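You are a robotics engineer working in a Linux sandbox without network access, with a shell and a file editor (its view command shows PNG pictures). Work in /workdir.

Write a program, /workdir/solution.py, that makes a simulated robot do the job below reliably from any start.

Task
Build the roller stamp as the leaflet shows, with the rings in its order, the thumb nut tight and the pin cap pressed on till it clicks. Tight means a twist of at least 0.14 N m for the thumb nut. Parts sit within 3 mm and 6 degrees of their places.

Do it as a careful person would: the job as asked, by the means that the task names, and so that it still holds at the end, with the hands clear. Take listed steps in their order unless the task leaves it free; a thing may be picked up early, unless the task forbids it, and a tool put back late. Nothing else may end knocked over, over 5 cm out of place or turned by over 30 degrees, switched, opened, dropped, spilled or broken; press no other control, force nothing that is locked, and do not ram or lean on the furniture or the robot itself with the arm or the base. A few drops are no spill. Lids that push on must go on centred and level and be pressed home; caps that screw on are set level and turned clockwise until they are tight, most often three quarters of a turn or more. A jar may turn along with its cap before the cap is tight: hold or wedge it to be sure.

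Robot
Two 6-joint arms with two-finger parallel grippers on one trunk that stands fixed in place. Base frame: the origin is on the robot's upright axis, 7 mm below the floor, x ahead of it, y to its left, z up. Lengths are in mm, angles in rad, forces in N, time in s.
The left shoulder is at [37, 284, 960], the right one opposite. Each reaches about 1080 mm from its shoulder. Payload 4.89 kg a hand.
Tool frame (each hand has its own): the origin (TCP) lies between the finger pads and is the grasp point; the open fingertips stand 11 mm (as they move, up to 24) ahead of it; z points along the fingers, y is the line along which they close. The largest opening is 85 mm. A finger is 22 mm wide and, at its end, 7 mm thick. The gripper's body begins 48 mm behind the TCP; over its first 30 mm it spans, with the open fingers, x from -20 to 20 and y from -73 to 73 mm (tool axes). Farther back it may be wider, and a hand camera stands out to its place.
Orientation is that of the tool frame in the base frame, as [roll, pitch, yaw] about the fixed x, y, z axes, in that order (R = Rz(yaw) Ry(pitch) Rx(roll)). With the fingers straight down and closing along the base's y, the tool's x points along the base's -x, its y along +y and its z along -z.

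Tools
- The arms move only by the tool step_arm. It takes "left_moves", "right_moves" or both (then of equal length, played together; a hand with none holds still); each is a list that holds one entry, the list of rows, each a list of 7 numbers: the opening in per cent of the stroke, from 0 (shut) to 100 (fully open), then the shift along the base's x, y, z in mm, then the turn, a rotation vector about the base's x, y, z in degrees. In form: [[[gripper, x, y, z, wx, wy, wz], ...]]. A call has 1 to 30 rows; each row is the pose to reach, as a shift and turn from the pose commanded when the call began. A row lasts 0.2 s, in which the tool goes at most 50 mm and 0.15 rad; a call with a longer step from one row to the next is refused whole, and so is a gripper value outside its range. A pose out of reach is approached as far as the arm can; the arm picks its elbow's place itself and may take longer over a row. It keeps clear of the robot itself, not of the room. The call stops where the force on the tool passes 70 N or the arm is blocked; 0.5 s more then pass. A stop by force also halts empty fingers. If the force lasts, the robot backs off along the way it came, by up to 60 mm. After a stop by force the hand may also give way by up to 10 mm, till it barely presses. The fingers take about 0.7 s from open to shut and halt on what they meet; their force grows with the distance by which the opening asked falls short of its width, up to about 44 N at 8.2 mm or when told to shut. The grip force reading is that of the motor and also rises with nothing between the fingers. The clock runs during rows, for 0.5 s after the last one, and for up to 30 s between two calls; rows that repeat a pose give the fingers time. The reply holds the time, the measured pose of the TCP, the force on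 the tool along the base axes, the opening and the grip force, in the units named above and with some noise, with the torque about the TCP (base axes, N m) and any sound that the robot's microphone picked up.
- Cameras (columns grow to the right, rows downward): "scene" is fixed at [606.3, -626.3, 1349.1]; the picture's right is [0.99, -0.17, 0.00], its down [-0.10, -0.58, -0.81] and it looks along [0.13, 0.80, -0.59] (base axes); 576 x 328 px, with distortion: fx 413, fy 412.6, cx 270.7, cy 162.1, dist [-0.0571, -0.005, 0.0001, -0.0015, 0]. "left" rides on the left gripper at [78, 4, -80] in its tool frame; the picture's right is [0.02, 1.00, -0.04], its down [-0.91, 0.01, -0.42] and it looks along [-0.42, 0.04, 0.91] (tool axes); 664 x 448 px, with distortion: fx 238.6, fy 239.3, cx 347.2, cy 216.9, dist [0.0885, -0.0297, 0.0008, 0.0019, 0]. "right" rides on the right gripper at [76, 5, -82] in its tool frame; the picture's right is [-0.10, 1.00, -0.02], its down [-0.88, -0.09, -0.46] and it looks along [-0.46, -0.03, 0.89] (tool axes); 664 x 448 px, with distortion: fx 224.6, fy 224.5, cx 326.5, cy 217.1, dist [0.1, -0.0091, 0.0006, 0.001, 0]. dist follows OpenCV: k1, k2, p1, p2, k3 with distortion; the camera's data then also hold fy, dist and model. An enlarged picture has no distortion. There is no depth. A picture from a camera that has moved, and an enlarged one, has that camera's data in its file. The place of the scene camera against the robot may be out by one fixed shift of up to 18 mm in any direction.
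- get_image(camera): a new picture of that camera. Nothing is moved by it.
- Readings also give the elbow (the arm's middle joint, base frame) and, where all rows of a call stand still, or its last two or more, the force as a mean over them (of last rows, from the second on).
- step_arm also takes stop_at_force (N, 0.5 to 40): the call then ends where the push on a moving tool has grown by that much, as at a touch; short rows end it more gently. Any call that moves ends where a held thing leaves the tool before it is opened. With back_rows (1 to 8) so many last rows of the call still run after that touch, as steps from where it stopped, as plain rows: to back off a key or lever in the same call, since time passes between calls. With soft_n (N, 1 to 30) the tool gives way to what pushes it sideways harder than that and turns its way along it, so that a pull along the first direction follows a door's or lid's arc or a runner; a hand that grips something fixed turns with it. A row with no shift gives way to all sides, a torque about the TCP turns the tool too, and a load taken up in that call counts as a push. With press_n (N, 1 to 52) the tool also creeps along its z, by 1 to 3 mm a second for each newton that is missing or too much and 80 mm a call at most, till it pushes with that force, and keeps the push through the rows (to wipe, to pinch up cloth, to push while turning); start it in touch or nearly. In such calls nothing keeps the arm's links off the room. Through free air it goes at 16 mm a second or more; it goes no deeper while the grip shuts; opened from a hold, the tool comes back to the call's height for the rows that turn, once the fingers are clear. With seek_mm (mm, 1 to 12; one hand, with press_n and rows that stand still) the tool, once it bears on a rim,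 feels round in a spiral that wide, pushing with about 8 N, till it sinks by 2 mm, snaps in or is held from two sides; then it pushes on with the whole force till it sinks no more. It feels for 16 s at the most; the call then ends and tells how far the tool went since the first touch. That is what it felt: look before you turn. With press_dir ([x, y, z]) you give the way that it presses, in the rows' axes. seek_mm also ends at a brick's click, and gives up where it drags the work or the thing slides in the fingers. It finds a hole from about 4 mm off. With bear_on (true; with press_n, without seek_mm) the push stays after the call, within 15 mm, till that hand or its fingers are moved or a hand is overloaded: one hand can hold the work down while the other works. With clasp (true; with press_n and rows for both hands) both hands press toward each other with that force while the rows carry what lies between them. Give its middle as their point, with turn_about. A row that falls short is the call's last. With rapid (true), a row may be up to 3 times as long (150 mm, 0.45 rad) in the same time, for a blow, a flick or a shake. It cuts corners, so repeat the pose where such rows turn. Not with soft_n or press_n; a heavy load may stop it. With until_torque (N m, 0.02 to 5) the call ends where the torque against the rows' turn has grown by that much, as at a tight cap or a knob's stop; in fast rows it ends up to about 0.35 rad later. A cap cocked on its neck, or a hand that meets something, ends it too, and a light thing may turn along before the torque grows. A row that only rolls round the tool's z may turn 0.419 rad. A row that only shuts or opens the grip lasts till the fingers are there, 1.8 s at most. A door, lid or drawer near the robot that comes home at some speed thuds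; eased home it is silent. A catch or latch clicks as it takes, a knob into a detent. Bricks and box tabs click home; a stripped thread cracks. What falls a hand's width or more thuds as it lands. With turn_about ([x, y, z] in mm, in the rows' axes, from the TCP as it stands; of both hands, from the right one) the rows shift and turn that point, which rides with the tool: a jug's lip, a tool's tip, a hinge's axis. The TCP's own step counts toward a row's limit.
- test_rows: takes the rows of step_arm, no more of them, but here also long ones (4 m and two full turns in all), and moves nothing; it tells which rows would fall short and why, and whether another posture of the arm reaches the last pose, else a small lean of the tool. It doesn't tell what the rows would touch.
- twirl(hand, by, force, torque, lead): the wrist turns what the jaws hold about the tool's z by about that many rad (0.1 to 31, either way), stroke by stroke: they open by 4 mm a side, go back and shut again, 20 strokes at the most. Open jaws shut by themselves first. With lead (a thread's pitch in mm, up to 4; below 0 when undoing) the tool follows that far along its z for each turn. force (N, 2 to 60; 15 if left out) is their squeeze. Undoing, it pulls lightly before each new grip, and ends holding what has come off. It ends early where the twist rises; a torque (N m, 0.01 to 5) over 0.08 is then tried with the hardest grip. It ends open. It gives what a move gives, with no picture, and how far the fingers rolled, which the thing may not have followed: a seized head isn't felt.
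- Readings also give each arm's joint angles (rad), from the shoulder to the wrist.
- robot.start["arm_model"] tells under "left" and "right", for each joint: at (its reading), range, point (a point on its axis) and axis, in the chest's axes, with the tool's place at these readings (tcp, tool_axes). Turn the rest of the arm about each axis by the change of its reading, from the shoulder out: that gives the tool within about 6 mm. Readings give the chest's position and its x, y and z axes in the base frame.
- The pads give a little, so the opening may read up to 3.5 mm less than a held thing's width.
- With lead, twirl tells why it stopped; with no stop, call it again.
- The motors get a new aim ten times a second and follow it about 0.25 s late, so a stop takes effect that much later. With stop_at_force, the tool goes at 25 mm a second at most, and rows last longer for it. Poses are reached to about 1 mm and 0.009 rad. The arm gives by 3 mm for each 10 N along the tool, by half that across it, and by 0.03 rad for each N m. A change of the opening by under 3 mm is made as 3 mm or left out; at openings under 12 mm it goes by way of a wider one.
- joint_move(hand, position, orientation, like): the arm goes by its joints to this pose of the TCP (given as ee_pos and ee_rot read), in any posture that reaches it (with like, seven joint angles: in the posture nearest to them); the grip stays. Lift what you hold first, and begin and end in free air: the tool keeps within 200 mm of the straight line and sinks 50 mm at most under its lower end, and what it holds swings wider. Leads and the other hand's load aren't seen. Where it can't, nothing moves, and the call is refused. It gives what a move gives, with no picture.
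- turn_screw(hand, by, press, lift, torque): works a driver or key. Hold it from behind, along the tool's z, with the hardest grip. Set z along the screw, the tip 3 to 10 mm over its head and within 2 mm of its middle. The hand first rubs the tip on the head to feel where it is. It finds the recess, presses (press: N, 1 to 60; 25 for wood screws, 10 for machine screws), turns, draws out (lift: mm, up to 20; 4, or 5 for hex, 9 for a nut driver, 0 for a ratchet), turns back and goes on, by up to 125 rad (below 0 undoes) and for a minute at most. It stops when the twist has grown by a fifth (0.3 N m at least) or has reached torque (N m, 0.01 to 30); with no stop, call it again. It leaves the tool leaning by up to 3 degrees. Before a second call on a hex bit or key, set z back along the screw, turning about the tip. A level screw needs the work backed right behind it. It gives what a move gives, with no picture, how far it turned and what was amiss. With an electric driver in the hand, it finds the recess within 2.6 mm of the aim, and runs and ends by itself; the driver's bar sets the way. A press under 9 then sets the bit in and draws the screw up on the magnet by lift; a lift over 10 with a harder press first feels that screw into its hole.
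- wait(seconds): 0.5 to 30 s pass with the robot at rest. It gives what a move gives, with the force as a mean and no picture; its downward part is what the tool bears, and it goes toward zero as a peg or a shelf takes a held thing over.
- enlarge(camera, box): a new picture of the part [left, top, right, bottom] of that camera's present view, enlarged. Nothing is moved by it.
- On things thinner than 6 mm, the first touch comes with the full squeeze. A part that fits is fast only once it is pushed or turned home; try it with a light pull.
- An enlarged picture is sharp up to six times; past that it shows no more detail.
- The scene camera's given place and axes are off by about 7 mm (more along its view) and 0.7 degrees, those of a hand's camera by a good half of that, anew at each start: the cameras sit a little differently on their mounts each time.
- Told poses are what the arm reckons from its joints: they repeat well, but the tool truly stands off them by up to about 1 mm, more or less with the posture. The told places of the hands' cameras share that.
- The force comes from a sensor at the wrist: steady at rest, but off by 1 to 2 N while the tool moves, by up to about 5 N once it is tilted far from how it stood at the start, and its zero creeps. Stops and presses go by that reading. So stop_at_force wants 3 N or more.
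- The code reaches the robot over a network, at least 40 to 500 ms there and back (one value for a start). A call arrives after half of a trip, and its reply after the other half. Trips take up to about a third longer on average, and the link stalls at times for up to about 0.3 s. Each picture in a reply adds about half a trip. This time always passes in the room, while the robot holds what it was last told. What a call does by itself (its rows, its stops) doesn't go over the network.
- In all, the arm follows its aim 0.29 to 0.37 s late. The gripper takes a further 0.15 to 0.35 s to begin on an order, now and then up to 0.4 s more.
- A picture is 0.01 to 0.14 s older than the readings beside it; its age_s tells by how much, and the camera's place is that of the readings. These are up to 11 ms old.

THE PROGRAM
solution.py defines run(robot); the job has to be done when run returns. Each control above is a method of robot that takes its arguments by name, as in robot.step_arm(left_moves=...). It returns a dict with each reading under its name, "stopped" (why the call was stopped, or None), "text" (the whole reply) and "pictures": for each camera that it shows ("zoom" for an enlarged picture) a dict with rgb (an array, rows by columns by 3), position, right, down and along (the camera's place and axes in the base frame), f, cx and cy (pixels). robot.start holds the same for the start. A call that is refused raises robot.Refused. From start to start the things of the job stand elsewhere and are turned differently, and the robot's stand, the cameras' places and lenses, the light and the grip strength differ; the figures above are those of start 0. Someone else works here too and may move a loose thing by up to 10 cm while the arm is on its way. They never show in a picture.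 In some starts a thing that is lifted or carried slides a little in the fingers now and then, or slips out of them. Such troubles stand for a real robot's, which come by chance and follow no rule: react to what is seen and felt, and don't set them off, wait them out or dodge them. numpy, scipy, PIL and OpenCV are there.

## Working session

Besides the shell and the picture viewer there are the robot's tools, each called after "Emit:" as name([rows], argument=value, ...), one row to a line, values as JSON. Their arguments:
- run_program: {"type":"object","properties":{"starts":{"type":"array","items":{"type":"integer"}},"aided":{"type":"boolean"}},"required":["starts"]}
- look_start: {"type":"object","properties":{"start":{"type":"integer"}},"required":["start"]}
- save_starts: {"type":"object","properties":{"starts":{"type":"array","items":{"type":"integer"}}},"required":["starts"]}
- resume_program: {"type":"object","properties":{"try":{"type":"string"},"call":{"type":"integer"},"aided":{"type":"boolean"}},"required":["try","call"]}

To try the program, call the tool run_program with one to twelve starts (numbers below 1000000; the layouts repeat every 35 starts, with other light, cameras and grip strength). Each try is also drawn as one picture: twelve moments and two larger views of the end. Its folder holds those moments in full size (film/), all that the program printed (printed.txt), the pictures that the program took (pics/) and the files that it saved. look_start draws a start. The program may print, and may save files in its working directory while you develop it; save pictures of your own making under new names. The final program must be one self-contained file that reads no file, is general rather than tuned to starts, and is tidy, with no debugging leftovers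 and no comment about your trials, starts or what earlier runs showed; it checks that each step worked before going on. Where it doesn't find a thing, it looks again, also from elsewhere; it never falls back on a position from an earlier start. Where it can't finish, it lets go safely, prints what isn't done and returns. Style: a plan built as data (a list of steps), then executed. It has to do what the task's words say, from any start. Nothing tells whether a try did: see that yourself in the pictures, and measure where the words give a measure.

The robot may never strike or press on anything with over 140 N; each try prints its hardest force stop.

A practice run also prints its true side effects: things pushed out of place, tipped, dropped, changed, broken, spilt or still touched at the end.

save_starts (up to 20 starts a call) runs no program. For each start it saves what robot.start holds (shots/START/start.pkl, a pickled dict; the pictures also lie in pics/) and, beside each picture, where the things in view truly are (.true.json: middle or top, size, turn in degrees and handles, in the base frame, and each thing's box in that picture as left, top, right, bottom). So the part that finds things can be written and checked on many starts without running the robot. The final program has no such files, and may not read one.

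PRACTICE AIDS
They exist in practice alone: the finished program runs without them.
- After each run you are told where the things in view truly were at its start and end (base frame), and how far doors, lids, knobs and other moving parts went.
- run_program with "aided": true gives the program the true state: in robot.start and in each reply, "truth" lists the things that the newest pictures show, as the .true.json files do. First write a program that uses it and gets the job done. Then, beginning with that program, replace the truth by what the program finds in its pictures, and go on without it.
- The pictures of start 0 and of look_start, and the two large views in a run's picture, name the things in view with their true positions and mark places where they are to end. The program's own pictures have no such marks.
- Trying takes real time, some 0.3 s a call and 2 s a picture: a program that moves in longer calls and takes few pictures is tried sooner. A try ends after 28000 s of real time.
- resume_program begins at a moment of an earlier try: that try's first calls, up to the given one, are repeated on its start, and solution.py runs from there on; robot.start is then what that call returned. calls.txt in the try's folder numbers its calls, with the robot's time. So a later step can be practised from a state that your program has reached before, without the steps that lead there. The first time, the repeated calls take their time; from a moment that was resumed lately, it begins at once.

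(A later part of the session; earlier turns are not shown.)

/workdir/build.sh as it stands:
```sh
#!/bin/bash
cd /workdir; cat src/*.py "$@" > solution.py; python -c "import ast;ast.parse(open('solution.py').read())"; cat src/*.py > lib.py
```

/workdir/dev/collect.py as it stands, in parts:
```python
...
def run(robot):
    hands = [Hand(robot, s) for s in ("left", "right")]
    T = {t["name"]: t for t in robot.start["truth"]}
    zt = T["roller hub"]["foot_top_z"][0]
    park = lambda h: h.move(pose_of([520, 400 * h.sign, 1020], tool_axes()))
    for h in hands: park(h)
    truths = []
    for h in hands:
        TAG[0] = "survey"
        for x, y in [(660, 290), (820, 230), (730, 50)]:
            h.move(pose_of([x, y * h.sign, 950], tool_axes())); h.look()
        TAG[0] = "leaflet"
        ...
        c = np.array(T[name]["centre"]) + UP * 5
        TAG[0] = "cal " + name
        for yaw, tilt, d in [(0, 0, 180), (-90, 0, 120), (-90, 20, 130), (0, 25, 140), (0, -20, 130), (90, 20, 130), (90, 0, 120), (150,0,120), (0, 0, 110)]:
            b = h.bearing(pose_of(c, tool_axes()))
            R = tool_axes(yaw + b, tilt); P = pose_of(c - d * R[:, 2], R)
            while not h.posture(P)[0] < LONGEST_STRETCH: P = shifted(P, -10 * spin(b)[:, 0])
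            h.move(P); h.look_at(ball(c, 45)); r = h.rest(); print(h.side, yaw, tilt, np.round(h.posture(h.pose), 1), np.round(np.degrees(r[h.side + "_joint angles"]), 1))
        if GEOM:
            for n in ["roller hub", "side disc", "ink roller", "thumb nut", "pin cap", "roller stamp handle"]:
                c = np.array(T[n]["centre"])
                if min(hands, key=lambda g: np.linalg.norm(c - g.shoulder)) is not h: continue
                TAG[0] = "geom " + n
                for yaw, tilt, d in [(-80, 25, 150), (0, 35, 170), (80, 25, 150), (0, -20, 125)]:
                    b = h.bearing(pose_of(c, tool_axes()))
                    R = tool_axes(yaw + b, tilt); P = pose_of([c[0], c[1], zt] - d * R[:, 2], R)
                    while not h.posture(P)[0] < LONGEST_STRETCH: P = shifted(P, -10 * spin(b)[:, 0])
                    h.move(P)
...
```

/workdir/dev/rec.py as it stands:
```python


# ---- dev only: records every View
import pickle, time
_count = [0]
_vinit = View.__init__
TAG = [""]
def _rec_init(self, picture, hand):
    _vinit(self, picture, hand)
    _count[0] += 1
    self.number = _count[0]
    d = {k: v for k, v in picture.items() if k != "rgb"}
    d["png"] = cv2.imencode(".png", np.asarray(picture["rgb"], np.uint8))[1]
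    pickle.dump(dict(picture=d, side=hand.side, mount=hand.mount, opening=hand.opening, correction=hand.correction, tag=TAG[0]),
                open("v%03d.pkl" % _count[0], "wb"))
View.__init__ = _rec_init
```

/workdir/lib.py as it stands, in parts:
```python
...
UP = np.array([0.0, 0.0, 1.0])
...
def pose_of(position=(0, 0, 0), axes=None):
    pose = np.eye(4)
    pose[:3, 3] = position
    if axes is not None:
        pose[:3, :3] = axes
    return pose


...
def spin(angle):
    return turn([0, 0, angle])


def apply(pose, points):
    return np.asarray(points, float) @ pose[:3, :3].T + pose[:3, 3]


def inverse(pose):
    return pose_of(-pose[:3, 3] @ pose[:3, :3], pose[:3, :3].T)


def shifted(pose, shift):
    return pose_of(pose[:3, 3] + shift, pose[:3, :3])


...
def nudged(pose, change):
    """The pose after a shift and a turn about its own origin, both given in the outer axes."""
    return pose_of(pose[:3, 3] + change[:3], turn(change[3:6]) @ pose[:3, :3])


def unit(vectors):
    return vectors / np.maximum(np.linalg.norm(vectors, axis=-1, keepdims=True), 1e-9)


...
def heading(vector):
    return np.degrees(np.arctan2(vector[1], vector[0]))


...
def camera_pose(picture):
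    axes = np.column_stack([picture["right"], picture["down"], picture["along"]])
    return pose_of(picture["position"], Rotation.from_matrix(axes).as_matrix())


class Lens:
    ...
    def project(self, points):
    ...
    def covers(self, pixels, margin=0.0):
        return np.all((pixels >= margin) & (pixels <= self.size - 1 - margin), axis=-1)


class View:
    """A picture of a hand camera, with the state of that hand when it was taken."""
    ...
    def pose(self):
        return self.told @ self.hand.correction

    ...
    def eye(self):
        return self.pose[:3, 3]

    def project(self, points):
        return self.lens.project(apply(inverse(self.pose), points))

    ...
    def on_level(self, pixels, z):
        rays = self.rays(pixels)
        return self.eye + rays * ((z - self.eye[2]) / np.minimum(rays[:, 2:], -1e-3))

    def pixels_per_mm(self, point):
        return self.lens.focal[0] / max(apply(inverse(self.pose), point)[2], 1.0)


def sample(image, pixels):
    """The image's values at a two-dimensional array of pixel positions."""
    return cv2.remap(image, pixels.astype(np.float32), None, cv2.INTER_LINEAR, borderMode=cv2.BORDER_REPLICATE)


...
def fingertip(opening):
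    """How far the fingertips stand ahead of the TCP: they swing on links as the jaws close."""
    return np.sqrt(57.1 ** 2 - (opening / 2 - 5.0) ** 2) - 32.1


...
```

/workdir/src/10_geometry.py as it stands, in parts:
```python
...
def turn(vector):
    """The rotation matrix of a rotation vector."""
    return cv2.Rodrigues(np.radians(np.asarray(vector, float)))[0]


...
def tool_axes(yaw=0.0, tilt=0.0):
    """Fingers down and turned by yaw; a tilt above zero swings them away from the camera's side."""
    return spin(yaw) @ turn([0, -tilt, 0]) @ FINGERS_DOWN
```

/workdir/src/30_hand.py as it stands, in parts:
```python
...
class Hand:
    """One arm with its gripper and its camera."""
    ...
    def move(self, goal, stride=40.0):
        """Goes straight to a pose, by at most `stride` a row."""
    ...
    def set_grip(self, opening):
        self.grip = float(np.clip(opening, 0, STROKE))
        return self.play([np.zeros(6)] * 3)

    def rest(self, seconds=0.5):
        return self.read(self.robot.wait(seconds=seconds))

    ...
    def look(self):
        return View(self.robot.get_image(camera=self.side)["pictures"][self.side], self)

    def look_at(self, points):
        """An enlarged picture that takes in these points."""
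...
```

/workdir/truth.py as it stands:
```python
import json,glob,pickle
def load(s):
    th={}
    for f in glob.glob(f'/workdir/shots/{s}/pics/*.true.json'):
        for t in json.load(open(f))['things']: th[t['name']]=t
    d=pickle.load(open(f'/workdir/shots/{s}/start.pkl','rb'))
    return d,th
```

View /workdir/m2.png

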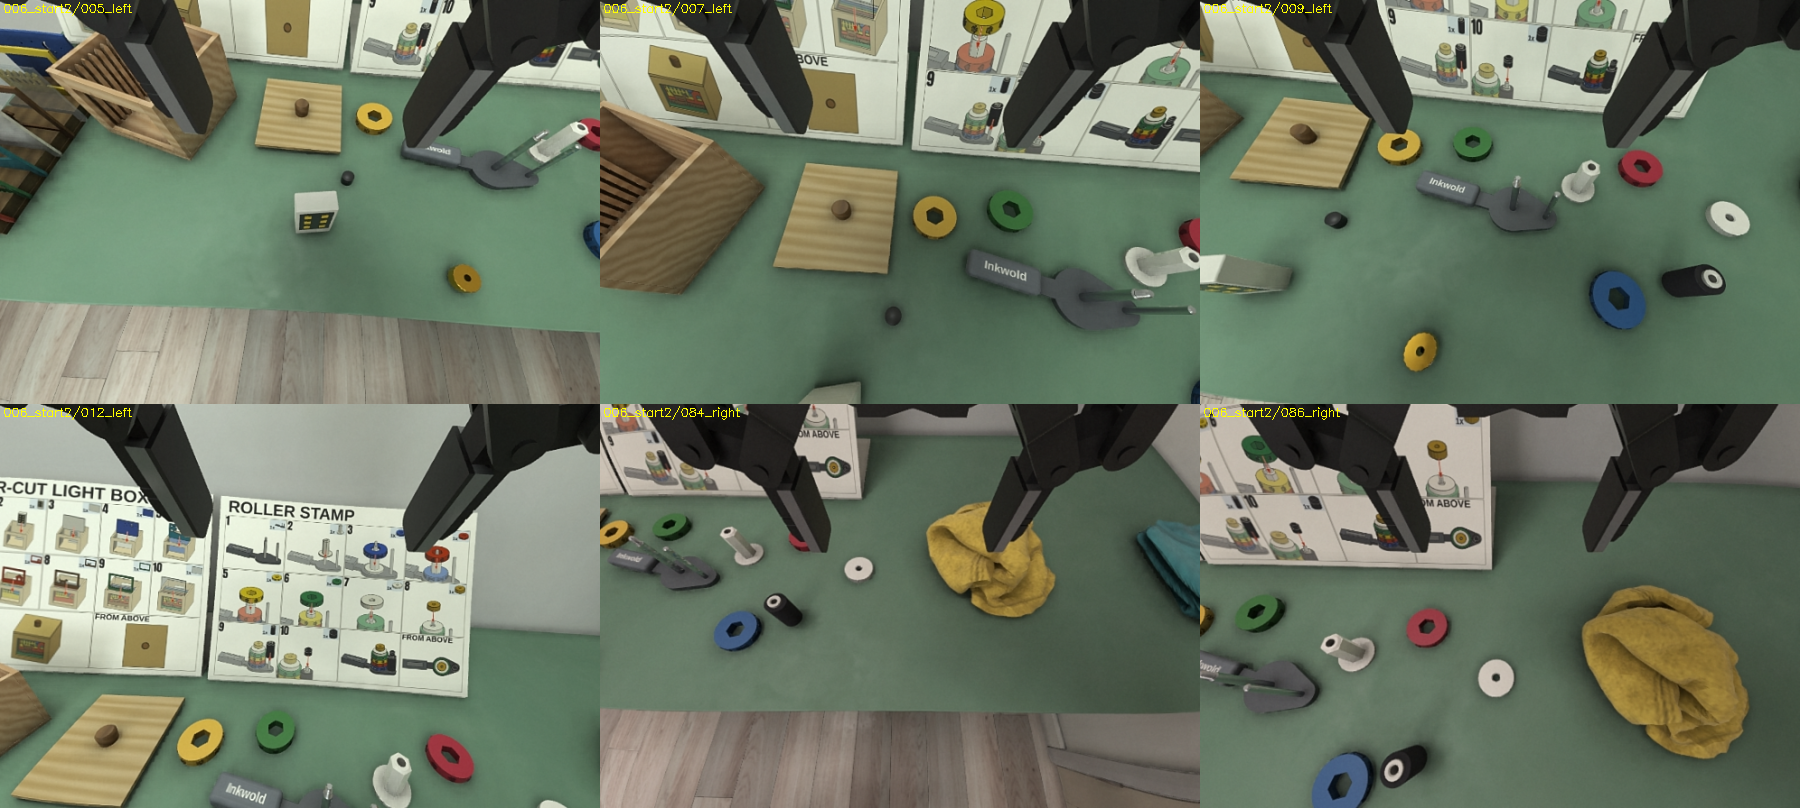

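```bash
cd /workdir; cat > src/40_shapes.py <<'E'


# ------------------------------------------------------------------------------------ shapes


def ring_of(radius, z, x=0.0, count=24):
    angles = np.arange(count) * 2 * np.pi / count
    return np.column_stack([x + radius * np.cos(angles), radius * np.sin(angles), np.full(count, z)])


def hexagon(flats, z):
    return ring_of(flats / np.sqrt(3), z, count=6)


def box(xs, ys, zs):
    return np.array(list(itertools.product(xs, ys, zs)), float)


class Shape:
    """A part at its nominal size: convex solids that take up room, and the edges that a camera sees."""

    def __init__(self):
        self.solids, self.planes, self.walls = [], [], []
        self.points, self.tangents = np.zeros((0, 3)), np.zeros((0, 3))

    @property
    def corners(self):
        return np.vstack(self.solids)

    def solid(self, *corners):
        self.solids.append(np.vstack(corners))
        self.planes.append(np.unique(ConvexHull(self.solids[-1]).equations.round(5), axis=0))
        return self

    def edge(self, points, tangents):
        self.points = np.vstack([self.points, points])
        self.tangents = np.vstack([self.tangents, unit(np.broadcast_to(tangents, points.shape))])
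        return self

    def line(self, start, end):
        start, end = np.array(start, float), np.array(end, float)
        parts = np.linspace(0.12, 0.88, 6 + int(np.linalg.norm(end - start) / 3))[:, None]
        return self.edge(start + parts * (end - start), end - start)

    def outline(self, corners):
        for start, end in zip(corners, np.roll(corners, 1, axis=0)):
            self.line(start, end)
        return self

    def circle(self, radius, z, x=0.0, arc=(0, 180)):
        points = ring_of(radius, 0, count=24 + int(2 * radius))
        angles = np.abs(heading(points.T))
        points = points[(angles >= arc[0]) & (angles <= arc[1])]
        return self.edge(points + [x, 0, z], np.cross(UP, points))

    def cylinder(self, radius, bottom, top, x=0.0):
        self.walls.append((radius, bottom, top, x))
        return self.solid(ring_of(radius, bottom, x), ring_of(radius, top, x))

    def drum(self, radius, bottom, top):
        return self.cylinder(radius, bottom, top).circle(radius, bottom).circle(radius, top)

    def edges(self, eye):
        """Points and tangents of all edges, with the outlines of the round walls as seen from `eye`."""
        points, tangents = [self.points], [self.tangents]
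        for radius, bottom, top, x in self.walls:
            away = eye[:2] - [x, 0]
            if np.linalg.norm(away) < 1.5 * radius:
                continue
            for side in (1, -1):
                angle = np.arctan2(away[1], away[0]) + side * np.arccos(radius / np.linalg.norm(away))
                heights = np.linspace(bottom + 1, top - 1, 2 + int((top - bottom) / 2))
                points.append(np.outer(heights, UP) + [x + radius * np.cos(angle), radius * np.sin(angle), 0])
                tangents.append(np.tile(UP, (len(heights), 1)))
        return np.vstack(points), np.vstack(tangents)

    def hides(self, points, eye, margin):
        """Which of the points lie behind this shape, grown by the margin."""
        hidden = np.zeros(len(points), bool)
        for planes in self.planes:
            outside = points @ planes[:, :3].T + planes[:, 3] - margin
            rate = (eye - points) @ planes[:, :3].T
            rate[np.abs(rate) < 1e-9] = 1e-9
            enter = np.where(rate < 0, -outside / rate, 0).max(1)
            leave = np.where(rate > 0, -outside / rate, 1).min(1)
            hidden |= enter < leave
        return hidden


def gripper_shape(opening):
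    shape, tip, gap = Shape(), fingertip(opening), opening / 2
    for side in np.array([[1, 1, 1], [1, -1, 1]]):
        shape.solid(side * box((-11, 11), (gap, gap + 7.5), (tip - 38, tip)))
        shape.solid(side * box((-8, 8), (gap + 3, gap + 13), (tip - 45, tip - 19)),
                    side * box((-13.5, 13.5), (gap + 2, gap + 31), (tip - 57, tip - 45)))
        shape.solid(side * box((-19.5, 19.5), (gap + 2, gap + 14), (tip - 50, tip - 38)),
                    side * box((-19.5, 19.5), (6, 19), (-83, -70)))
        shape.solid(side * box((-13.5, 13.5), (gap + 19, gap + 32), (tip - 57, tip - 45)),
                    side * box((-13.5, 13.5), (30, 60 + opening / 9), (-88, -62 - opening / 5)))
    return shape.solid(box((-30, 30), (-20, 20), (-60, -48)), ring_of(43, -66), ring_of(43, -170))
E
cat > src/45_parts.py <<'E'


AXLE_TO_PIN = 37.0
def make_shapes(d):
    globals().update(d)
    ring = Shape().drum(24.0, 0, ring_h).outline(hexagon(ring_hex, ring_h))
    hub = Shape().drum(hub_r, 0, hub_f).solid(hexagon(hub_hex, hub_f), hexagon(hub_hex, hub_c), ring_of(hub_tr, hub_h)).circle(hub_b, hub_h)
    hub.outline(hexagon(hub_hex, hub_c))
    for a, b in zip(hexagon(hub_hex, hub_f), hexagon(hub_hex, hub_c)): hub.line(a, b)
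    disc = Shape().drum(disc_r, 0, disc_h)
    nut = Shape().drum(nut_r, 0, nut_h).circle(nut_b, nut_h)
    roller = Shape().drum(rol_r, rol_0, rol_1).drum(rol_c, rol_1, rol_h)
    cap = Shape().drum(cap_r, 0, cap_1).solid(ring_of(cap_r, cap_1), ring_of(4.5, 14))
    handle = Shape()
    handle.solid(*(ring_of(r, z, x) for r, x in ((pl_r, 0), (pl_s, pin_x)) for z in (0, pl_h)))
    a = np.degrees(np.arccos((pl_r - pl_s) / pin_x))
    for z in (0, pl_h):
        handle.circle(pl_r, z, arc=(66, 160)).circle(pl_s, z, pin_x, arc=(0, 66))
        for s in (a, -a):
            handle.line(pl_r * spin(s)[:, 0] + [0, 0, z], pl_s * spin(s)[:, 0] + [pin_x, 0, z])
    handle.cylinder(ax_r, pl_h, 64).cylinder(pin_r, pl_h, 64, pin_x).solid(ring_of(3, 64), ring_of(3, 75.2))
    handle.solid(box((-113.5, -43), (-13, 13), (0, 16))).solid(box((-45, -20), (-8, 8), (0, 8)))
    return dict(ring=ring, hub=hub, disc=disc, nut=nut, roller=roller, cap=cap, handle=handle)
DIMS = dict(ring_h=11.2, ring_hex=18.0, hub_r=20.0, hub_f=3.0, hub_hex=17.0, hub_c=46.0, hub_tr=7.0, hub_h=48.2, hub_b=4.3,
    disc_r=20.0, disc_h=8.0, nut_r=12.8, nut_h=14.0, nut_b=3.3, rol_r=12.0, rol_0=2.0, rol_1=48.0, rol_c=7.0, rol_h=50.0, cap_r=7.5, cap_1=12.0,
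    pl_r=27.0, pl_s=12.0, pl_h=8.0, pin_x=37.0, ax_r=4.0, pin_r=3.0)
SHAPES = make_shapes(DIMS)


@dataclass
class Thing:
    """A shape of some size at some pose."""
    shape: Shape
    pose: np.ndarray
    scale: float = 1.0

    @property
    def position(self):
        return self.pose[:3, 3]

    def world(self, points):
        return apply(self.pose, np.asarray(points, float) * self.scale)

    def local(self, points):
        return apply(inverse(self.pose), points) / self.scale

    def hides(self, points, eye, margin):
        return self.shape.hides(self.local(points), self.local(eye), margin)
E
cat > src/50_fit.py <<'E'


# ------------------------------------------------------------------ fitting shapes to pictures

CLEAR_EDGE = 4.0  # grey levels a pixel


@dataclass
class Edges:
    """Points on a thing's visible edges (in its own frame), their pixels in a view and the normals there."""
    view: View
    points: np.ndarray
    pixels: np.ndarray
    normals: np.ndarray
    weights: np.ndarray = None

    def misfit(self, thing):
        return np.sum((self.view.project(thing.world(self.points)) - self.pixels) * self.normals, axis=1)


def expected_edges(view, thing, others=()):
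    points, tangents = thing.shape.edges(thing.local(view.eye))
    world = thing.world(points)
    pixels = view.project(world)
    along = unit(view.project(thing.world(points + 0.1 * tangents)) - pixels)
    seen = view.lens.covers(pixels, 4) & ~thing.hides(world, view.eye, -0.15)
    for other in (Thing(gripper_shape(view.opening), view.tool), *others):
        seen &= ~other.hides(world, view.eye, 0.8)
    return Edges(view, points[seen], pixels[seen], along[seen][:, ::-1] * [1, -1])


def edge_strength(edges, reach):
    """For each point, how sharply the colour changes along its normal, out to `reach` pixels either way."""
    offsets = np.arange(-reach - 1, reach + 1.25, 0.5)
    across = edges.pixels[:, None] + offsets[:, None] * edges.normals[:, None]
    along = (edges.normals[:, ::-1] * [1, -1])[:, None]
    profile = np.mean([sample(edges.view.rgb, across + step * along) for step in (-1.5, 0, 1.5)], axis=0)
    return offsets[2:-2], np.linalg.norm(profile[:, 4:] - profile[:, :-4], axis=2) / 2


def found_edges(view, thing, reach, others=()):
    """Moves each expected edge point to the picture's nearest strong edge within `reach` pixels."""
    edges = expected_edges(view, thing, others)
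    if not len(edges.points):
        return replace(edges, weights=np.zeros(0))
    offsets, strength = edge_strength(edges, np.ceil(reach))
    before, here, after = strength[:, :-2], strength[:, 1:-1], strength[:, 2:]
    appeal = np.sqrt(here) * ((here >= before) & (here > after)) * np.exp(-(offsets[1:-1] / reach) ** 2)
    best = np.arange(len(here)), appeal.argmax(1)
    bend = np.maximum(2 * here[best] - before[best] - after[best], 1e-6)
    offset = offsets[1:-1][best[1]] + np.clip(0.25 * (after[best] - before[best]) / bend, -0.5, 0.5)
    weights = np.clip((here[best] - 1.0) / CLEAR_EDGE, 0, 1) * (appeal[best] > 0)
    return replace(edges, pixels=edges.pixels + offset[:, None] * edges.normals, weights=weights)


def softened(misfit, width):
    """Residuals whose squares grow only slowly beyond the width, so that stray edges count little."""
    return np.sign(misfit) * width * np.sqrt(np.log1p((misfit / width) ** 2))


def refine(views, thing, slack, others=(), reach=2.0):
    """Fits a thing's pose to the views; `slack` says how far each of its six coordinates may be out."""
    slack = np.asarray(slack, float)
    free = np.flatnonzero(slack)

    def changed(values):
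        change = np.zeros(6)
        change[free] = values
        return replace(thing, pose=nudged(thing.pose, change))

    def residuals(values, matches, width):
        moved = changed(values)
        misfits = [softened(edges.misfit(moved), width) * edges.weights / 2 for edges in matches]
        return np.concatenate([*misfits, values / slack[free]])

    values = np.zeros(len(free))
    for stage in reach * np.array([1, 0.6, 0.35, 0.2, 0.1]):
        reaches = [max(stage * view.pixels_per_mm(thing.position), 2.5) for view in views]
        matches = [found_edges(view, changed(values), pixels, others) for view, pixels in zip(views, reaches)]
        values = least_squares(residuals, values, args=(matches, np.mean(reaches) / 4), max_nfev=12).x
    return changed(values)


def support(views, thing, others=()):
    """The share of the thing's expected edges that the views do show."""
    matches = [found_edges(view, thing, 4.0, others) for view in views]
    hits = [edges.weights * (np.abs(edges.misfit(thing)) < 1.0 + 0.15 * edges.view.pixels_per_mm(thing.position))
            for edges in matches]
    return np.concatenate(hits).sum() / max(sum(map(len, hits)), 30)


def search(view, thing, radius, yaws=(0,), others=()):
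    """The level shift (within the radius) and the turn that best lay the thing's edges on the view's."""
    shrink = min(1.0, 2.0 / view.pixels_per_mm(thing.position))
    small = cv2.GaussianBlur(cv2.resize(view.rgb, None, fx=shrink, fy=shrink, interpolation=cv2.INTER_AREA), (0, 0), 1.0)
    dx, dy = (cv2.Sobel(small, cv2.CV_32F, *order, scale=1 / 8) for order in ((1, 0), (0, 1)))
    power = (dx * dx + dy * dy).sum(2) + CLEAR_EDGE ** 2
    span = int(radius * view.pixels_per_mm(thing.position) * shrink) + 1
    even, odd = (np.pad(part.sum(2) / power, span + 1) for part in (dx * dx - dy * dy, 2 * dx * dy))
    best_score, best = -np.inf, thing
    for yaw in yaws:
        turned = replace(thing, pose=thing.pose @ pose_of(axes=spin(yaw)))
        edges = expected_edges(view, turned, others)
        if len(edges.points) < 10:
            continue
        score = np.zeros((2 * span + 1, 2 * span + 1), np.float32)
        for (u, v), (nx, ny) in zip(((edges.pixels + 0.5) * shrink).astype(int) + 1, edges.normals):
            window = np.s_[v:v + 2 * span + 1, u:u + 2 * span + 1]
            score += ((nx * nx - ny * ny) * even[window] + 2 * nx * ny * odd[window]) / len(edges.points)
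        if score.max() > best_score:
            row, column = np.unravel_index(score.argmax(), score.shape)
            middle = turned.world(edges.points.mean(0))
            found = view.on_level(view.project(middle) + np.array([column - span, row - span]) / shrink, middle[2])[0]
            best_score, best = score.max(), replace(turned, pose=shifted(turned.pose, found - middle))
    return best
E
./build.sh
cat > off.py <<'E'
from lib import *
import lib, pickle, glob
np.set_printoptions(suppress=True, precision=2, linewidth=200)
KIND={'roller stamp handle':'handle','roller hub':'hub','blue bone ring':'ring','red heart ring':'ring','yellow paw ring':'ring','green dot ring':'ring','side disc':'disc','ink roller':'roller','thumb nut':'nut','pin cap':'cap'}
class H: pass
def load(run, only=None):
    hands={}; views=[]
    for f in sorted(glob.glob(run+'/v*.pkl')):
        n=int(f[-7:-4])
        d=pickle.load(open(f,'rb'))
        if only is not None and not only(n,d['tag']): continue
        h=hands.setdefault(d['side'],H()); h.mount=d['mount']; h.opening=d['opening']; h.correction=d['correction']; h.side=d['side']
        d['picture']['rgb']=cv2.imdecode(d['picture']['png'],1)
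        v=View(d['picture'],h); v.tag=d['tag']; v.number=n; v.raw=d['picture']['rgb']; views.append(v)
    try: T=[{t['name']:t for t in tr} for tr in pickle.load(open(run+'/truth.pkl','rb'))]
    except FileNotFoundError: T=None
    return views,hands,T
def draw(v,things,others=(),text=''):
    im=v.raw[...,::-1].copy()
    for t in things:
        e=expected_edges(v,t,others)
        for p in e.pixels: cv2.circle(im,(int(p[0]*16),int(p[1]*16)),16,(255,0,255),-1,cv2.LINE_AA,4)
    im=im[::-1,::-1].copy(); cv2.putText(im,f'{v.number} {text}',(3,18),0,0.6,(0,255,255),1)
    return im
def sheet(ims,cols=3,w=560,out='m2.png'):
    ims=[cv2.resize(i,(w,int(w*ims[0].shape[0]/ims[0].shape[1])),interpolation=cv2.INTER_AREA) for i in ims]
    while len(ims)%cols: ims.append(ims[0]*0)
    cv2.imwrite(out,np.vstack([np.hstack(ims[r:r+cols]) for r in range(0,len(ims),cols)]))
def true_thing(T,n,s=None):
    t=T[n]; s=s or T['roller stamp handle']['size'][0]/162.5
    p=np.array([*t['centre'][:2],t['foot_top_z'][0]]); R=spin(t['yaw'])
    if 'handle' in n: p=p+R[:,0]*32.25*s
    return Thing(lib.SHAPES[KIND[n]],pose_of(p,R),s)
E
cat > t_cal.py <<'E'
from off import *
import sys,time
def cal(vs,ring,verbose=True):
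    h=vs[0].hand; h.correction=np.eye(4); ms=[]
    for v in vs:
        t=search(v,ring,14,range(0,60,10)); t=refine([v],t,[20,20,20,2,2,30]); 
        if verbose: print(v.number,t.position,round(heading(t.pose[:3,0])%60,2),t.pose[:2,2]*57.3,round(support([v],t),2))
        ms.append(found_edges(v,t,2.5)); last=t
    base=replace(ring,pose=pose_of(ring.position,spin(heading(last.pose[:3,0]))))
    fixed=[]
    for v in vs:
        t=search(v,base,14); t=refine([v],t,[20,20,20,2,2,30]); fixed.append(found_edges(v,t,2.5))
    def res(x):
        h.correction=nudged(np.eye(4),x[:6]); t=replace(base,pose=nudged(base.pose,[*x[6:9],0,0,x[9]]),scale=base.scale*(1+x[10]/100)); res.t=t
        return np.concatenate([softened(e.misfit(t),3)*e.weights for e in fixed])
    r=least_squares(res,np.zeros(11)); res(r.x)
    print(h.side,r.x[:6],'tool',h.mount[:3,:3]@r.x[:3],res.t.position,round(res.t.scale,4),'true',ring.position,round(ring.scale,4),[round(float(np.median(np.abs(e.misfit(res.t)))),2) for e in fixed])
    return res.t
if __name__=='__main__':
  for run in sys.argv[1:]:
    views,hands,T=load(run); ims=[]
    for s,h in hands.items():
        vs=[v for v in views if v.hand is h and v.tag.startswith('cal')]
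        ring=true_thing(T[0],vs[0].tag[4:]); t0=time.time()
        t=cal(vs,ring); print(time.time()-t0)
        ims+=[draw(v,[t]) for v in vs[1:4]]
        cal([vs[i] for i in (0,2,3,5)],ring,False); cal([vs[i] for i in (1,4,6,8)],ring,False)
  sheet(ims)
E
python t_cal.py runs/006_start2 runs/006_start24; python - <<'E'
from truth import *
from lib import *
A=[]
for s in range(35):
    d,th=load(s)
    for side in ('left','right'):
        p=d['pictures'][side]; T=pose_of(d[side+'_ee_pos'],Rotation.from_euler('xyz',d[side+'_ee_rot']).as_matrix()); m=inverse(T)@camera_pose(p)
        A.append([p['f'],p['cx'],p['cy'],*p['dist'][:2],*m[:3,3],*m[:3,2],m[0,0]])
np.set_printoptions(suppress=True, precision=2, linewidth=200)
print(np.min(A,0));print(np.max(A,0))
E
```

```text
5 [669.91 -70.78 758.35] 49.25 [-0.41  0.24] 0.76
6 [677.12 -66.65 758.25] 49.08 [0.06 0.34] 0.77
7 [678.25 -64.13 755.5 ] 36.32 [0.08 0.38] 0.81
8 [666.75 -69.41 754.78] 36.63 [-0.35  0.02] 0.81
9 [672.05 -72.79 759.91] 48.86 [-0.77  0.78] 0.76
10 [671.8  -80.56 755.86] 36.58 [-0.01 -0.31] 0.79
11 [673.81 -77.97 757.75] 49.05 [-0.08 -0.26] 0.8
12 [679.36 -76.85 757.96] 49.09 [ 0.23 -0.23] 0.76
13 [669.49 -70.65 758.2 ] 48.91 [-0.29  0.14] 0.78
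left [ 0.72  2.41  8.9   0.23  0.28 -0.75] tool [-6.05  0.55  6.97] [675.24 -72.43 748.82] 1.0816 true [676. -72. 750.] 1.0708 [0.56, 0.46, 0.97, 1.33, 0.55, 1.42, 0.97, 0.66, 0.57]
1.4777195453643799
left [ 1.03  6.19  3.55  0.78  0.1  -0.45] tool [-7.08  1.24  0.53] [675.05 -72.37 750.3 ] 1.1004 true [676. -72. 750.] 1.0708 [0.7, 0.86, 1.23, 0.8]
left [ 0.98  4.3   8.21  0.66  0.23 -0.87] tool [-7.44  0.93  5.54] [675.37 -72.39 749.75] 1.0806 true [676. -72. 750.] 1.0708 [0.35, 0.45, 0.55, 0.37]
34 [676.59 -69.58 752.78] 37.0 [-0.17  0.03] 0.77
35 [679.1  -72.69 752.86] 37.06 [-0.38  0.28] 0.77
36 [678.75 -70.92 753.59] 36.95 [-0.35  0.14] 0.79
37 [674.91 -70.4  753.33] 37.28 [-0.22  0.11] 0.82
38 [678.11 -69.04 751.2 ] 37.25 [-0.03 -0.  ] 0.82
39 [673.12 -73.43 752.18] 49.07 [0.01 0.34] 0.76
40 [673.3  -72.12 752.75] 49.17 [0.1  0.16] 0.79
41 [674.49 -74.54 753.06] 37.45 [-0.14  0.32] 0.79
42 [676.45 -69.3  752.47] 36.64 [-0.21  0.02] 0.77
right [-4.63 -2.49  2.62  0.1   0.55 -0.7 ] tool [ 1.09 -4.64  3.44] [676.2  -72.4  748.68] 1.0739 true [676. -72. 750.] 1.0708 [0.65, 0.56, 0.97, 1.74, 0.99, 2.77, 0.53, 1.43, 0.88]
1.400923728942871
right [-4.37  2.25 -5.78  0.64  0.4  -0.52] tool [ 0.61 -4.34 -6.19] [676.18 -72.8  751.  ] 1.1018 true [676. -72. 750.] 1.0708 [0.8, 1.23, 1.15, 1.12]
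right [ 5.83 -1.44  6.93  0.34 -2.71  6.68] tool [-1.86  5.79  6.87] [676.13 -72.42 747.91] 1.057 true [676. -72. 750.] 1.0708 [0.56, 0.46, 0.52, 0.46]
5 [636.84 -64.22 738.53] 54.71 [-0.01  0.  ] 0.78
6 [629.9  -62.02 738.58] 5.66 [-0.29 -0.02] 0.79
7 [630.03 -62.08 740.02] 57.65 [-0.36 -0.09] 0.91
8 [637.01 -64.49 740.57] 55.45 [ 0.08 -0.25] 0.86
9 [636.01 -64.35 737.31] 5.19 [0.03 0.08] 0.87
10 [639.49 -57.46 739.98] 55.44 [0.21 0.24] 0.88
11 [639.6  -57.91 738.7 ] 55.02 [0.26 0.09] 0.8
12 [635.43 -54.8  738.73] 5.41 [-0.    0.45] 0.8
13 [636.89 -64.72 738.88] 54.19 [-0.05 -0.19] 0.8
left [ 4.66 -3.27 -0.32 -0.07 -0.3  -0.3 ] tool [3.39 4.35 1.43] [634.77 -59.88 740.31] 1.0428 true [635. -59. 740.] 1.0523 [0.57, 0.58, 0.5, 0.67, 0.73, 0.88, 0.74, 0.44, 0.58]
1.3855702877044678
left [ 4.65 -1.36 -8.03 -0.04 -0.32  0.09] tool [ 5.53  4.32 -6.22] [634.73 -59.79 740.84] 1.0713 true [635. -59. 740.] 1.0523 [0.58, 0.51, 0.39, 0.44]
left [-2.17 -3.38  1.43  0.02  1.99 -4.02] tool [ 2.04 -2.41  2.86] [634.85 -59.91 740.65] 1.0324 true [635. -59. 740.] 1.0523 [0.38, 0.41, 0.63, 0.49]
30 [636.09 -58.59 730.09] 54.52 [0.2  0.18] 0.81
31 [634.56 -60.96 730.25] 6.07 [ 0.27 -0.04] 0.81
32 [635.69 -63.85 731.39] 5.51 [ 0.34 -0.06] 0.83
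33 [639.59 -57.14 731.82] 54.34 [0.2  0.28] 0.86
34 [633.5  -59.55 730.25] 55.36 [-0.03 -0.02] 0.79
35 [632.19 -53.89 731.31] 54.68 [-0.13  0.24] 0.85
36 [633.61 -56.54 730.27] 5.48 [-0.16  0.21] 0.76
37 [631.86 -58.01 729.89] 5.64 [-0.11 -0.08] 0.79
38 [636.52 -58.51 730.31] 5.92 [0.1  0.21] 0.8
right [-0.9   0.89 -7.52 -0.21  0.38 -0.56] tool [ 2.69 -0.97 -7.06] [634.11 -58.86 738.96] 1.0485 true [635. -59. 740.] 1.0523 [0.41, 0.68, 0.67, 0.8, 0.5, 1.31, 0.56, 0.75, 0.95]
1.3487632274627686
right [ -1.63   1.46 -10.68  -0.21   0.48  -0.1 ] tool [  3.66  -1.74 -10.12] [633.93 -58.88 739.14] 1.058 true [635. -59. 740.] 1.0523 [0.33, 0.33, 0.41, 0.32]
right [-10.98   1.83 -15.43  -0.09   3.69  -8.04] tool [  5.64 -11.13 -14.36] [634.14 -58.88 738.79] 1.0828 true [635. -59. 740.] 1.0523 [0.44, 0.37, 0.5, 0.52]
[206.9  312.1  210.8    0.03  -0.05  74.4   -5.88 -84.66  -0.5   -0.07   0.86  -0.11]
[287.5  349.5  237.4    0.1    0.02  84.9    6.56 -77.3   -0.35   0.07   0.93   0.11]
```

View /workdir/m2.png

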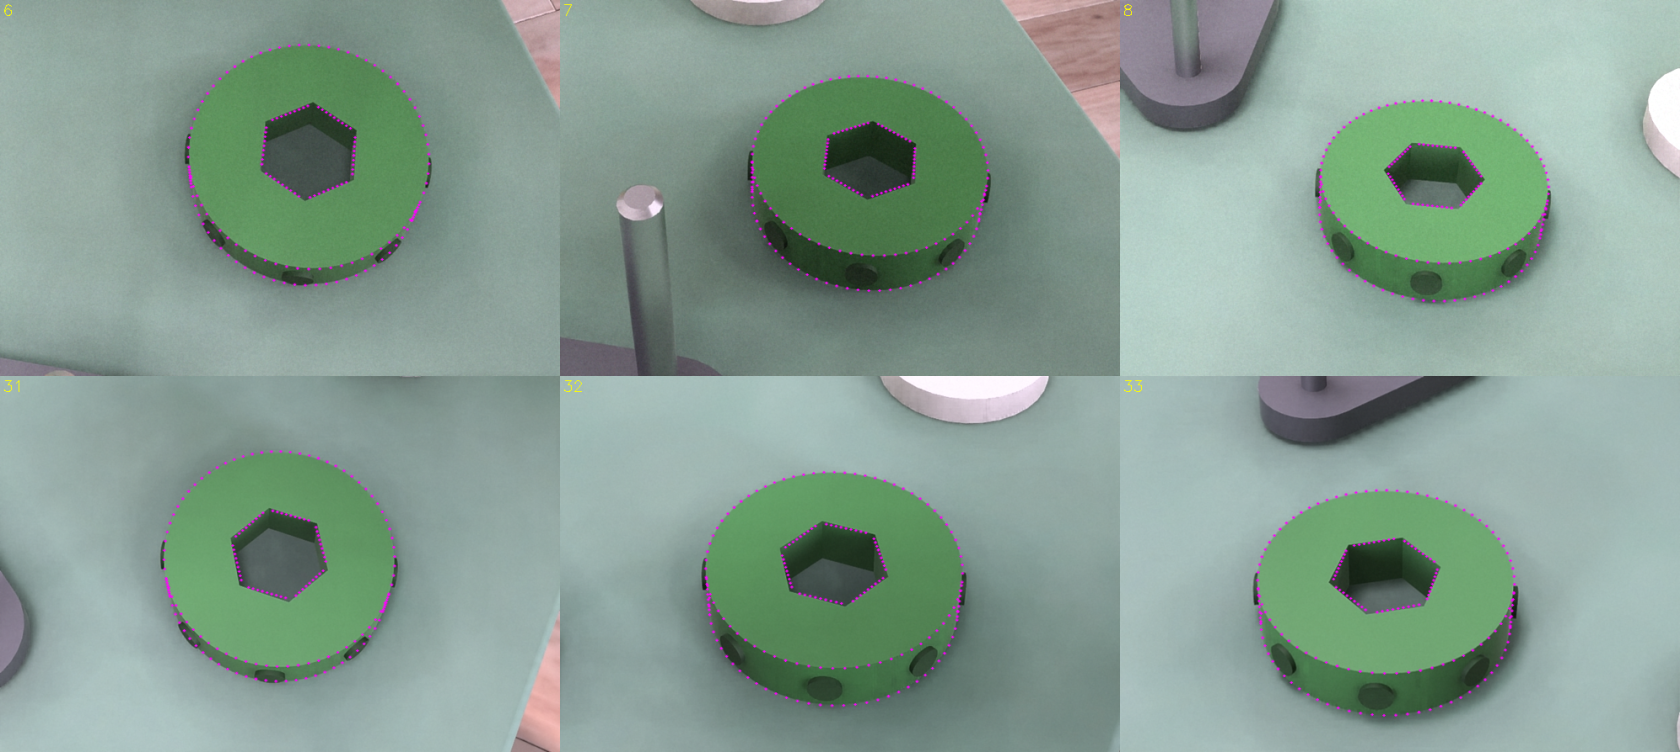

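```bash
cd /workdir; cat > t_dims.py <<'E'
from off import *
from t_cal import cal
from scipy.spatial import cKDTree
import sys
def fitdims(kind,keys,vs,ts,perview,reach=(8,6,4,3,2.5,2.5),others=(),shared=False,prior=1.0):
    D=dict(lib.DIMS)
    for rc in reach:
        sh=make_shapes(D)[kind]; ts=[replace(t,shape=sh) for t in ts]
        ms=[found_edges(v,t,rc,others) for v,t in zip(vs,ts)]
        J=[[] for _ in vs]
        for k in keys:
            s2=make_shapes({**D,k:D[k]+1e-4})[kind]
            for i,(v,t,e) in enumerate(zip(vs,ts,ms)):
                p=s2.edges(t.local(v.eye))[0]; J[i].append(np.clip((p[cKDTree(p).query(e.points)[1]]-e.points)/1e-4,-3,3))
        J=[np.array(j) for j in J]; n=len(keys); pv=np.array(perview,float)
        def res(x):
            out=[]; res.ts=[]
            for i,(t,e) in enumerate(zip(ts,ms)):
                c=x[n+3+6*i:n+9+6*i]*pv+np.array([x[n],x[n+1],0,0,0,x[n+2]])
                t2=replace(t,pose=nudged(t.pose,c)); res.ts.append(t2)
                out.append(softened(replace(e,points=e.points+np.tensordot(x[:n],J[i],1)).misfit(t2),rc/4)*e.weights)
            return np.concatenate(out+[x[n+3:]*prior,x[:n+3]*.01])
        x=least_squares(res,np.zeros(n+3+6*len(vs)),max_nfev=15).x; res(x); fin=res.ts
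        ts=[replace(t,pose=nudged(t.pose,[x[n],x[n+1],0,0,0,x[n+2]])) for t in ts] if shared else res.ts
        for k,d in zip(keys,x): D[k]+=d
    print(kind,{k:round(float(D[k]),2) for k in keys})
    sh=make_shapes(D)[kind]
    return [replace(t,shape=sh) for t in fin]
if __name__=='__main__':
  lib.DIMS.update(ring_hex=19.0,ring_h=11); lib.SHAPES=make_shapes(lib.DIMS)
  for run in sys.argv[1:]:
    views,hands,T=load(run)
    for s,h in hands.items():
        vs=[v for v in views if v.hand is h and v.tag.startswith('cal')]
        ring=true_thing(T[0],vs[0].tag[4:])
        ts=[refine([v],search(v,ring,14,range(0,60,10)),[20,20,20,2,2,30]) for v in vs]
        ts=fitdims('ring',['ring_hex','ring_h'],vs,ts,[10]*6)
        ring=replace(ring,shape=ts[0].shape); print(T[0][vs[0].tag[4:]]['yaw']%60,[round(float(heading(t.pose[:3,0])%60),2) for t in ts])
        cal(vs,ring,False)
E
python t_dims.py runs/006_start2 runs/006_start24
```

```text
ring {'ring_hex': 18.61, 'ring_h': 11.04}
43.0 [42.66, 42.65, 42.67, 42.63, 42.61, 42.63, 42.61, 42.58, 42.64]
left [ 0.74  2.33  8.92  0.21  0.28 -0.76] tool [-5.99  0.56  7.03] [675.24 -72.43 748.92] 1.0817 true [676. -72. 750.] 1.0708 [0.28, 0.26, 0.98, 1.35, 0.11, 1.38, 0.86, 0.55, 0.4]
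ring {'ring_hex': 18.59, 'ring_h': 11.01}
43.0 [42.96, 42.94, 43.0, 42.86, 42.94, 43.04, 42.93, 42.77, 43.02]
right [-4.61 -2.73  1.99  0.04  0.54 -0.68] tool [ 1.58 -4.61  2.98] [676.2  -72.4  748.76] 1.077 true [676. -72. 750.] 1.0708 [0.45, 0.37, 0.64, 1.75, 0.79, 2.97, 0.34, 1.46, 0.83]
ring {'ring_hex': 18.55, 'ring_h': 10.99}
0.0 [59.96, 0.04, 0.35, 0.05, 59.77, 0.29, 0.09, 60.0, 59.99]
left [ 4.52 -3.72 -2.   -0.21 -0.21 -0.52] tool [4.59 4.14 0.19] [634.77 -59.88 740.29] 1.0471 true [635. -59. 740.] 1.0523 [0.32, 0.37, 0.43, 0.43, 0.62, 0.5, 0.35, 0.15, 0.41]
ring {'ring_hex': 18.58, 'ring_h': 11.02}
0.0 [0.09, 0.08, 0.04, 60.0, 0.13, 0.06, 0.09, 0.1, 0.09]
right [-0.64  0.46 -9.3  -0.36  0.32 -0.46] tool [ 3.89 -0.72 -8.45] [634.1  -58.84 739.02] 1.0544 true [635. -59. 740.] 1.0523 [0.32, 0.45, 0.3, 0.46, 0.5, 1.44, 0.28, 0.53, 0.79]
```

```bash
cd /workdir; sed -i 's/ring_h=11.2, ring_hex=18.0/ring_h=11.0, ring_hex=18.6/; s/hub_hex=17.0/hub_hex=18.0/' src/45_parts.py; ./build.sh; cat > t_kin.py <<'E'
from off import *
import sys
def joints(side,pose):
    sign=1 if side=='left' else -1; sh=np.array([60,420*sign,960.])
    W=pose[:3,3]-242*pose[:3,2]; w=W-sh; b=heading(w)+sign*np.degrees(np.arcsin(134/np.hypot(*w[:2])))
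    n=spin(b)[:,1]; f=spin(b)[:,0]; link=unit(np.cross(pose[:3,2],n)); W1=W-100*link; a=W1-sh; a-=n*(a@n); D=np.linalg.norm(a)
    al=np.arctan2(a[2],a@f)+np.arccos((425**2+D*D-392**2)/(2*425*D)); E=sh+425*(np.cos(al)*f+np.sin(al)*UP)
    return [(sh,UP),(sh,n),(E,n),(W1,n),(W,link)],[unit(E-sh),unit(sh+a-E),link,n]
for run in sys.argv[1:]:
    views,hands,T=load(run)
    for s,h in hands.items():
        vs=[v for v in views if v.hand is h and v.tag.startswith('cal')]
        ring=true_thing(T[0],vs[0].tag[4:])
        fixed=[found_edges(v,refine([v],search(v,ring,14),[20,20,20,2,2,30]),2.5) for v in vs]
        told=[v.told.copy() for v in vs]; JJ=[joints(s,v.tool) for v in vs]
        for wj,wl in((0,0),(1,0),(1,1)):
          def res(x):
            h.correction=nudged(np.eye(4),x[:6]); t=replace(ring,pose=nudged(ring.pose,[*x[6:9],0,0,x[9]]),scale=ring.scale*(1+x[10]/100)); res.t=t
            for v,P,(J,Lk) in zip(vs,told,JJ):
                for (p,a),q in zip(J,x[11:16]): P=pose_of(p)@pose_of(axes=turn(a*q*.1*wj))@pose_of(-p)@P
                v.told=shifted(P,wl*x[16:20]@np.array(Lk))
            return np.concatenate([softened(e.misfit(t),3)*e.weights for e in fixed]+[x[11:]*2])
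          r=least_squares(res,np.zeros(20)); res(r.x)
          print(h.side,r.x[3:6],'tool',h.mount[:3,:3]@r.x[:3],res.t.position-ring.position,round(res.t.scale/ring.scale,4),r.x[11:],[round(float(np.median(np.abs(e.misfit(res.t)))),2) for e in fixed])
E
python t_kin.py runs/006_start2 runs/006_start24
```

```text
left [ 0.21  0.28 -0.76] tool [-5.98  0.56  7.03] [-0.76 -0.43 -1.06] 1.0105 [0. 0. 0. 0. 0. 0. 0. 0. 0.] [0.26, 0.26, 0.98, 1.37, 0.11, 1.41, 0.86, 0.56, 0.41]
left [ 0.32  0.26 -0.73] tool [-6.84  0.66  8.26] [-1.5   0.18 -2.85] 1.0032 [ 0.08  0.61  1.48 -0.86  0.12  0.    0.    0.    0.  ] [0.38, 0.44, 0.5, 0.99, 0.15, 0.95, 0.78, 0.76, 0.34]
left [ 0.17  0.22 -0.68] tool [-7.    0.74  9.47] [-2.54  0.9   0.91] 0.9946 [-0.01 -0.71  1.49  0.93  0.11  1.46 -1.43 -0.28  0.26] [0.41, 0.47, 0.48, 0.71, 0.21, 0.5, 0.82, 0.72, 0.29]
right [ 0.04  0.56 -0.71] tool [ 1.56 -4.67  3.03] [ 0.2  -0.4  -1.24] 1.0056 [0. 0. 0. 0. 0. 0. 0. 0. 0.] [0.44, 0.38, 0.68, 1.73, 0.79, 2.98, 0.34, 1.45, 0.84]
right [-0.22  0.   -0.19] tool [ 1.97 -2.54  4.24] [-1.1   1.1   1.55] 1.0005 [-0.2  -1.61 -1.6   4.47  3.12  0.    0.    0.    0.  ] [0.39, 0.57, 0.2, 0.9, 0.4, 0.49, 0.48, 0.66, 0.53]
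right [-0.05  0.06 -0.28] tool [ 2.13 -2.7   2.64] [-0.85  1.61 -1.75] 1.0084 [-0.13 -0.22 -1.01  1.97  2.85 -0.89  0.86 -0.33  0.48] [0.42, 0.66, 0.33, 0.88, 0.21, 0.4, 0.42, 0.65, 0.69]
left [-0.22 -0.21 -0.51] tool [4.66 4.16 0.11] [-0.23 -0.88  0.28] 0.9953 [0. 0. 0. 0. 0. 0. 0. 0. 0.] [0.31, 0.36, 0.46, 0.43, 0.69, 0.47, 0.38, 0.19, 0.44]
left [-0.26 -0.43 -0.19] tool [ 5.18  4.85 -0.63] [-0.72 -0.54 -1.41] 0.9995 [-0.04  0.94  0.59 -0.47  0.17  0.    0.    0.    0.  ] [0.24, 0.26, 0.19, 0.46, 0.61, 0.38, 0.4, 0.24, 0.35]
left [-0.33 -0.5  -0.04] tool [5.05 4.98 0.25] [-0.73 -0.19  0.25] 0.9951 [-0.    0.22  0.29  0.87 -0.07  0.44 -0.38  0.17  0.41] [0.17, 0.22, 0.2, 0.49, 0.56, 0.21, 0.34, 0.22, 0.32]
right [-0.36  0.33 -0.47] tool [ 3.91 -0.75 -8.43] [-0.9   0.16 -0.96] 1.0019 [0. 0. 0. 0. 0. 0. 0. 0. 0.] [0.29, 0.44, 0.28, 0.48, 0.46, 1.45, 0.29, 0.57, 0.79]
right [-0.29  0.12 -0.28] tool [ 2.82 -0.03 -6.71] [-0.69  1.18  1.27] 0.9934 [ 0.07 -1.64 -0.51  0.83  1.2   0.    0.    0.    0.  ] [0.25, 0.46, 0.29, 0.43, 0.45, 0.94, 0.23, 0.43, 0.79]
right [-0.35  0.02  0.04] tool [ 2.91  0.25 -6.74] [-1.62  1.39  0.3 ] 0.9922 [ 0.06 -0.56 -0.28  1.19  0.35 -0.11 -0.37  0.42  1.09] [0.22, 0.58, 0.4, 0.48, 0.38, 0.52, 0.24, 0.51, 0.65]
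```

```bash
cd /workdir; cat > dev/pads.py <<'E'


def ball(c, r):
    return np.array(c) + r * np.vstack([np.eye(3), -np.eye(3)])

def run(robot):
    hands = [Hand(robot, s) for s in ("left", "right")]
    park = lambda h: h.move(pose_of([520, 400 * h.sign, 1020], tool_axes()))
    for h in hands: park(h)
    for h in hands:
        h.move(pose_of([600, 100 * h.sign, 900], tool_axes()))
        for w in (85, 50, 20, 0):
            h.set_grip(w); h.rest(); TAG[0] = "pads"; print(h.side, w, h.opening, [h.rest()[h.side + "_gripper_width"] for i in range(3)], h.rest()[h.side + "_finger_force"])
            t = fingertip(w)
            if w in (85, 20): h.look()
            for s in ((1, -1) if w > 20 else (0,)):
                h.look_at(apply(h.pose, box((-16, 16), (s * w / 2 - 12, s * w / 2 + 12), (t - 42, t + 6))))
        h.set_grip(85)
        park(h)
    L, R = hands
    L.move(pose_of([650, 190, 1000], tool_axes(-90, 50)))
    TAG[0] = "other"
    for yaw, w in ((0, 85), (90, 85), (-90, 30)):
        R.set_grip(w); R.move(pose_of([650, -100, 900], tool_axes(yaw))); print(R.pose, R.opening)
        L.look_at(ball([650, -100, 990], 125))
E
./build.sh dev/rec.py dev/pads.py
```

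```text
(no output)
```

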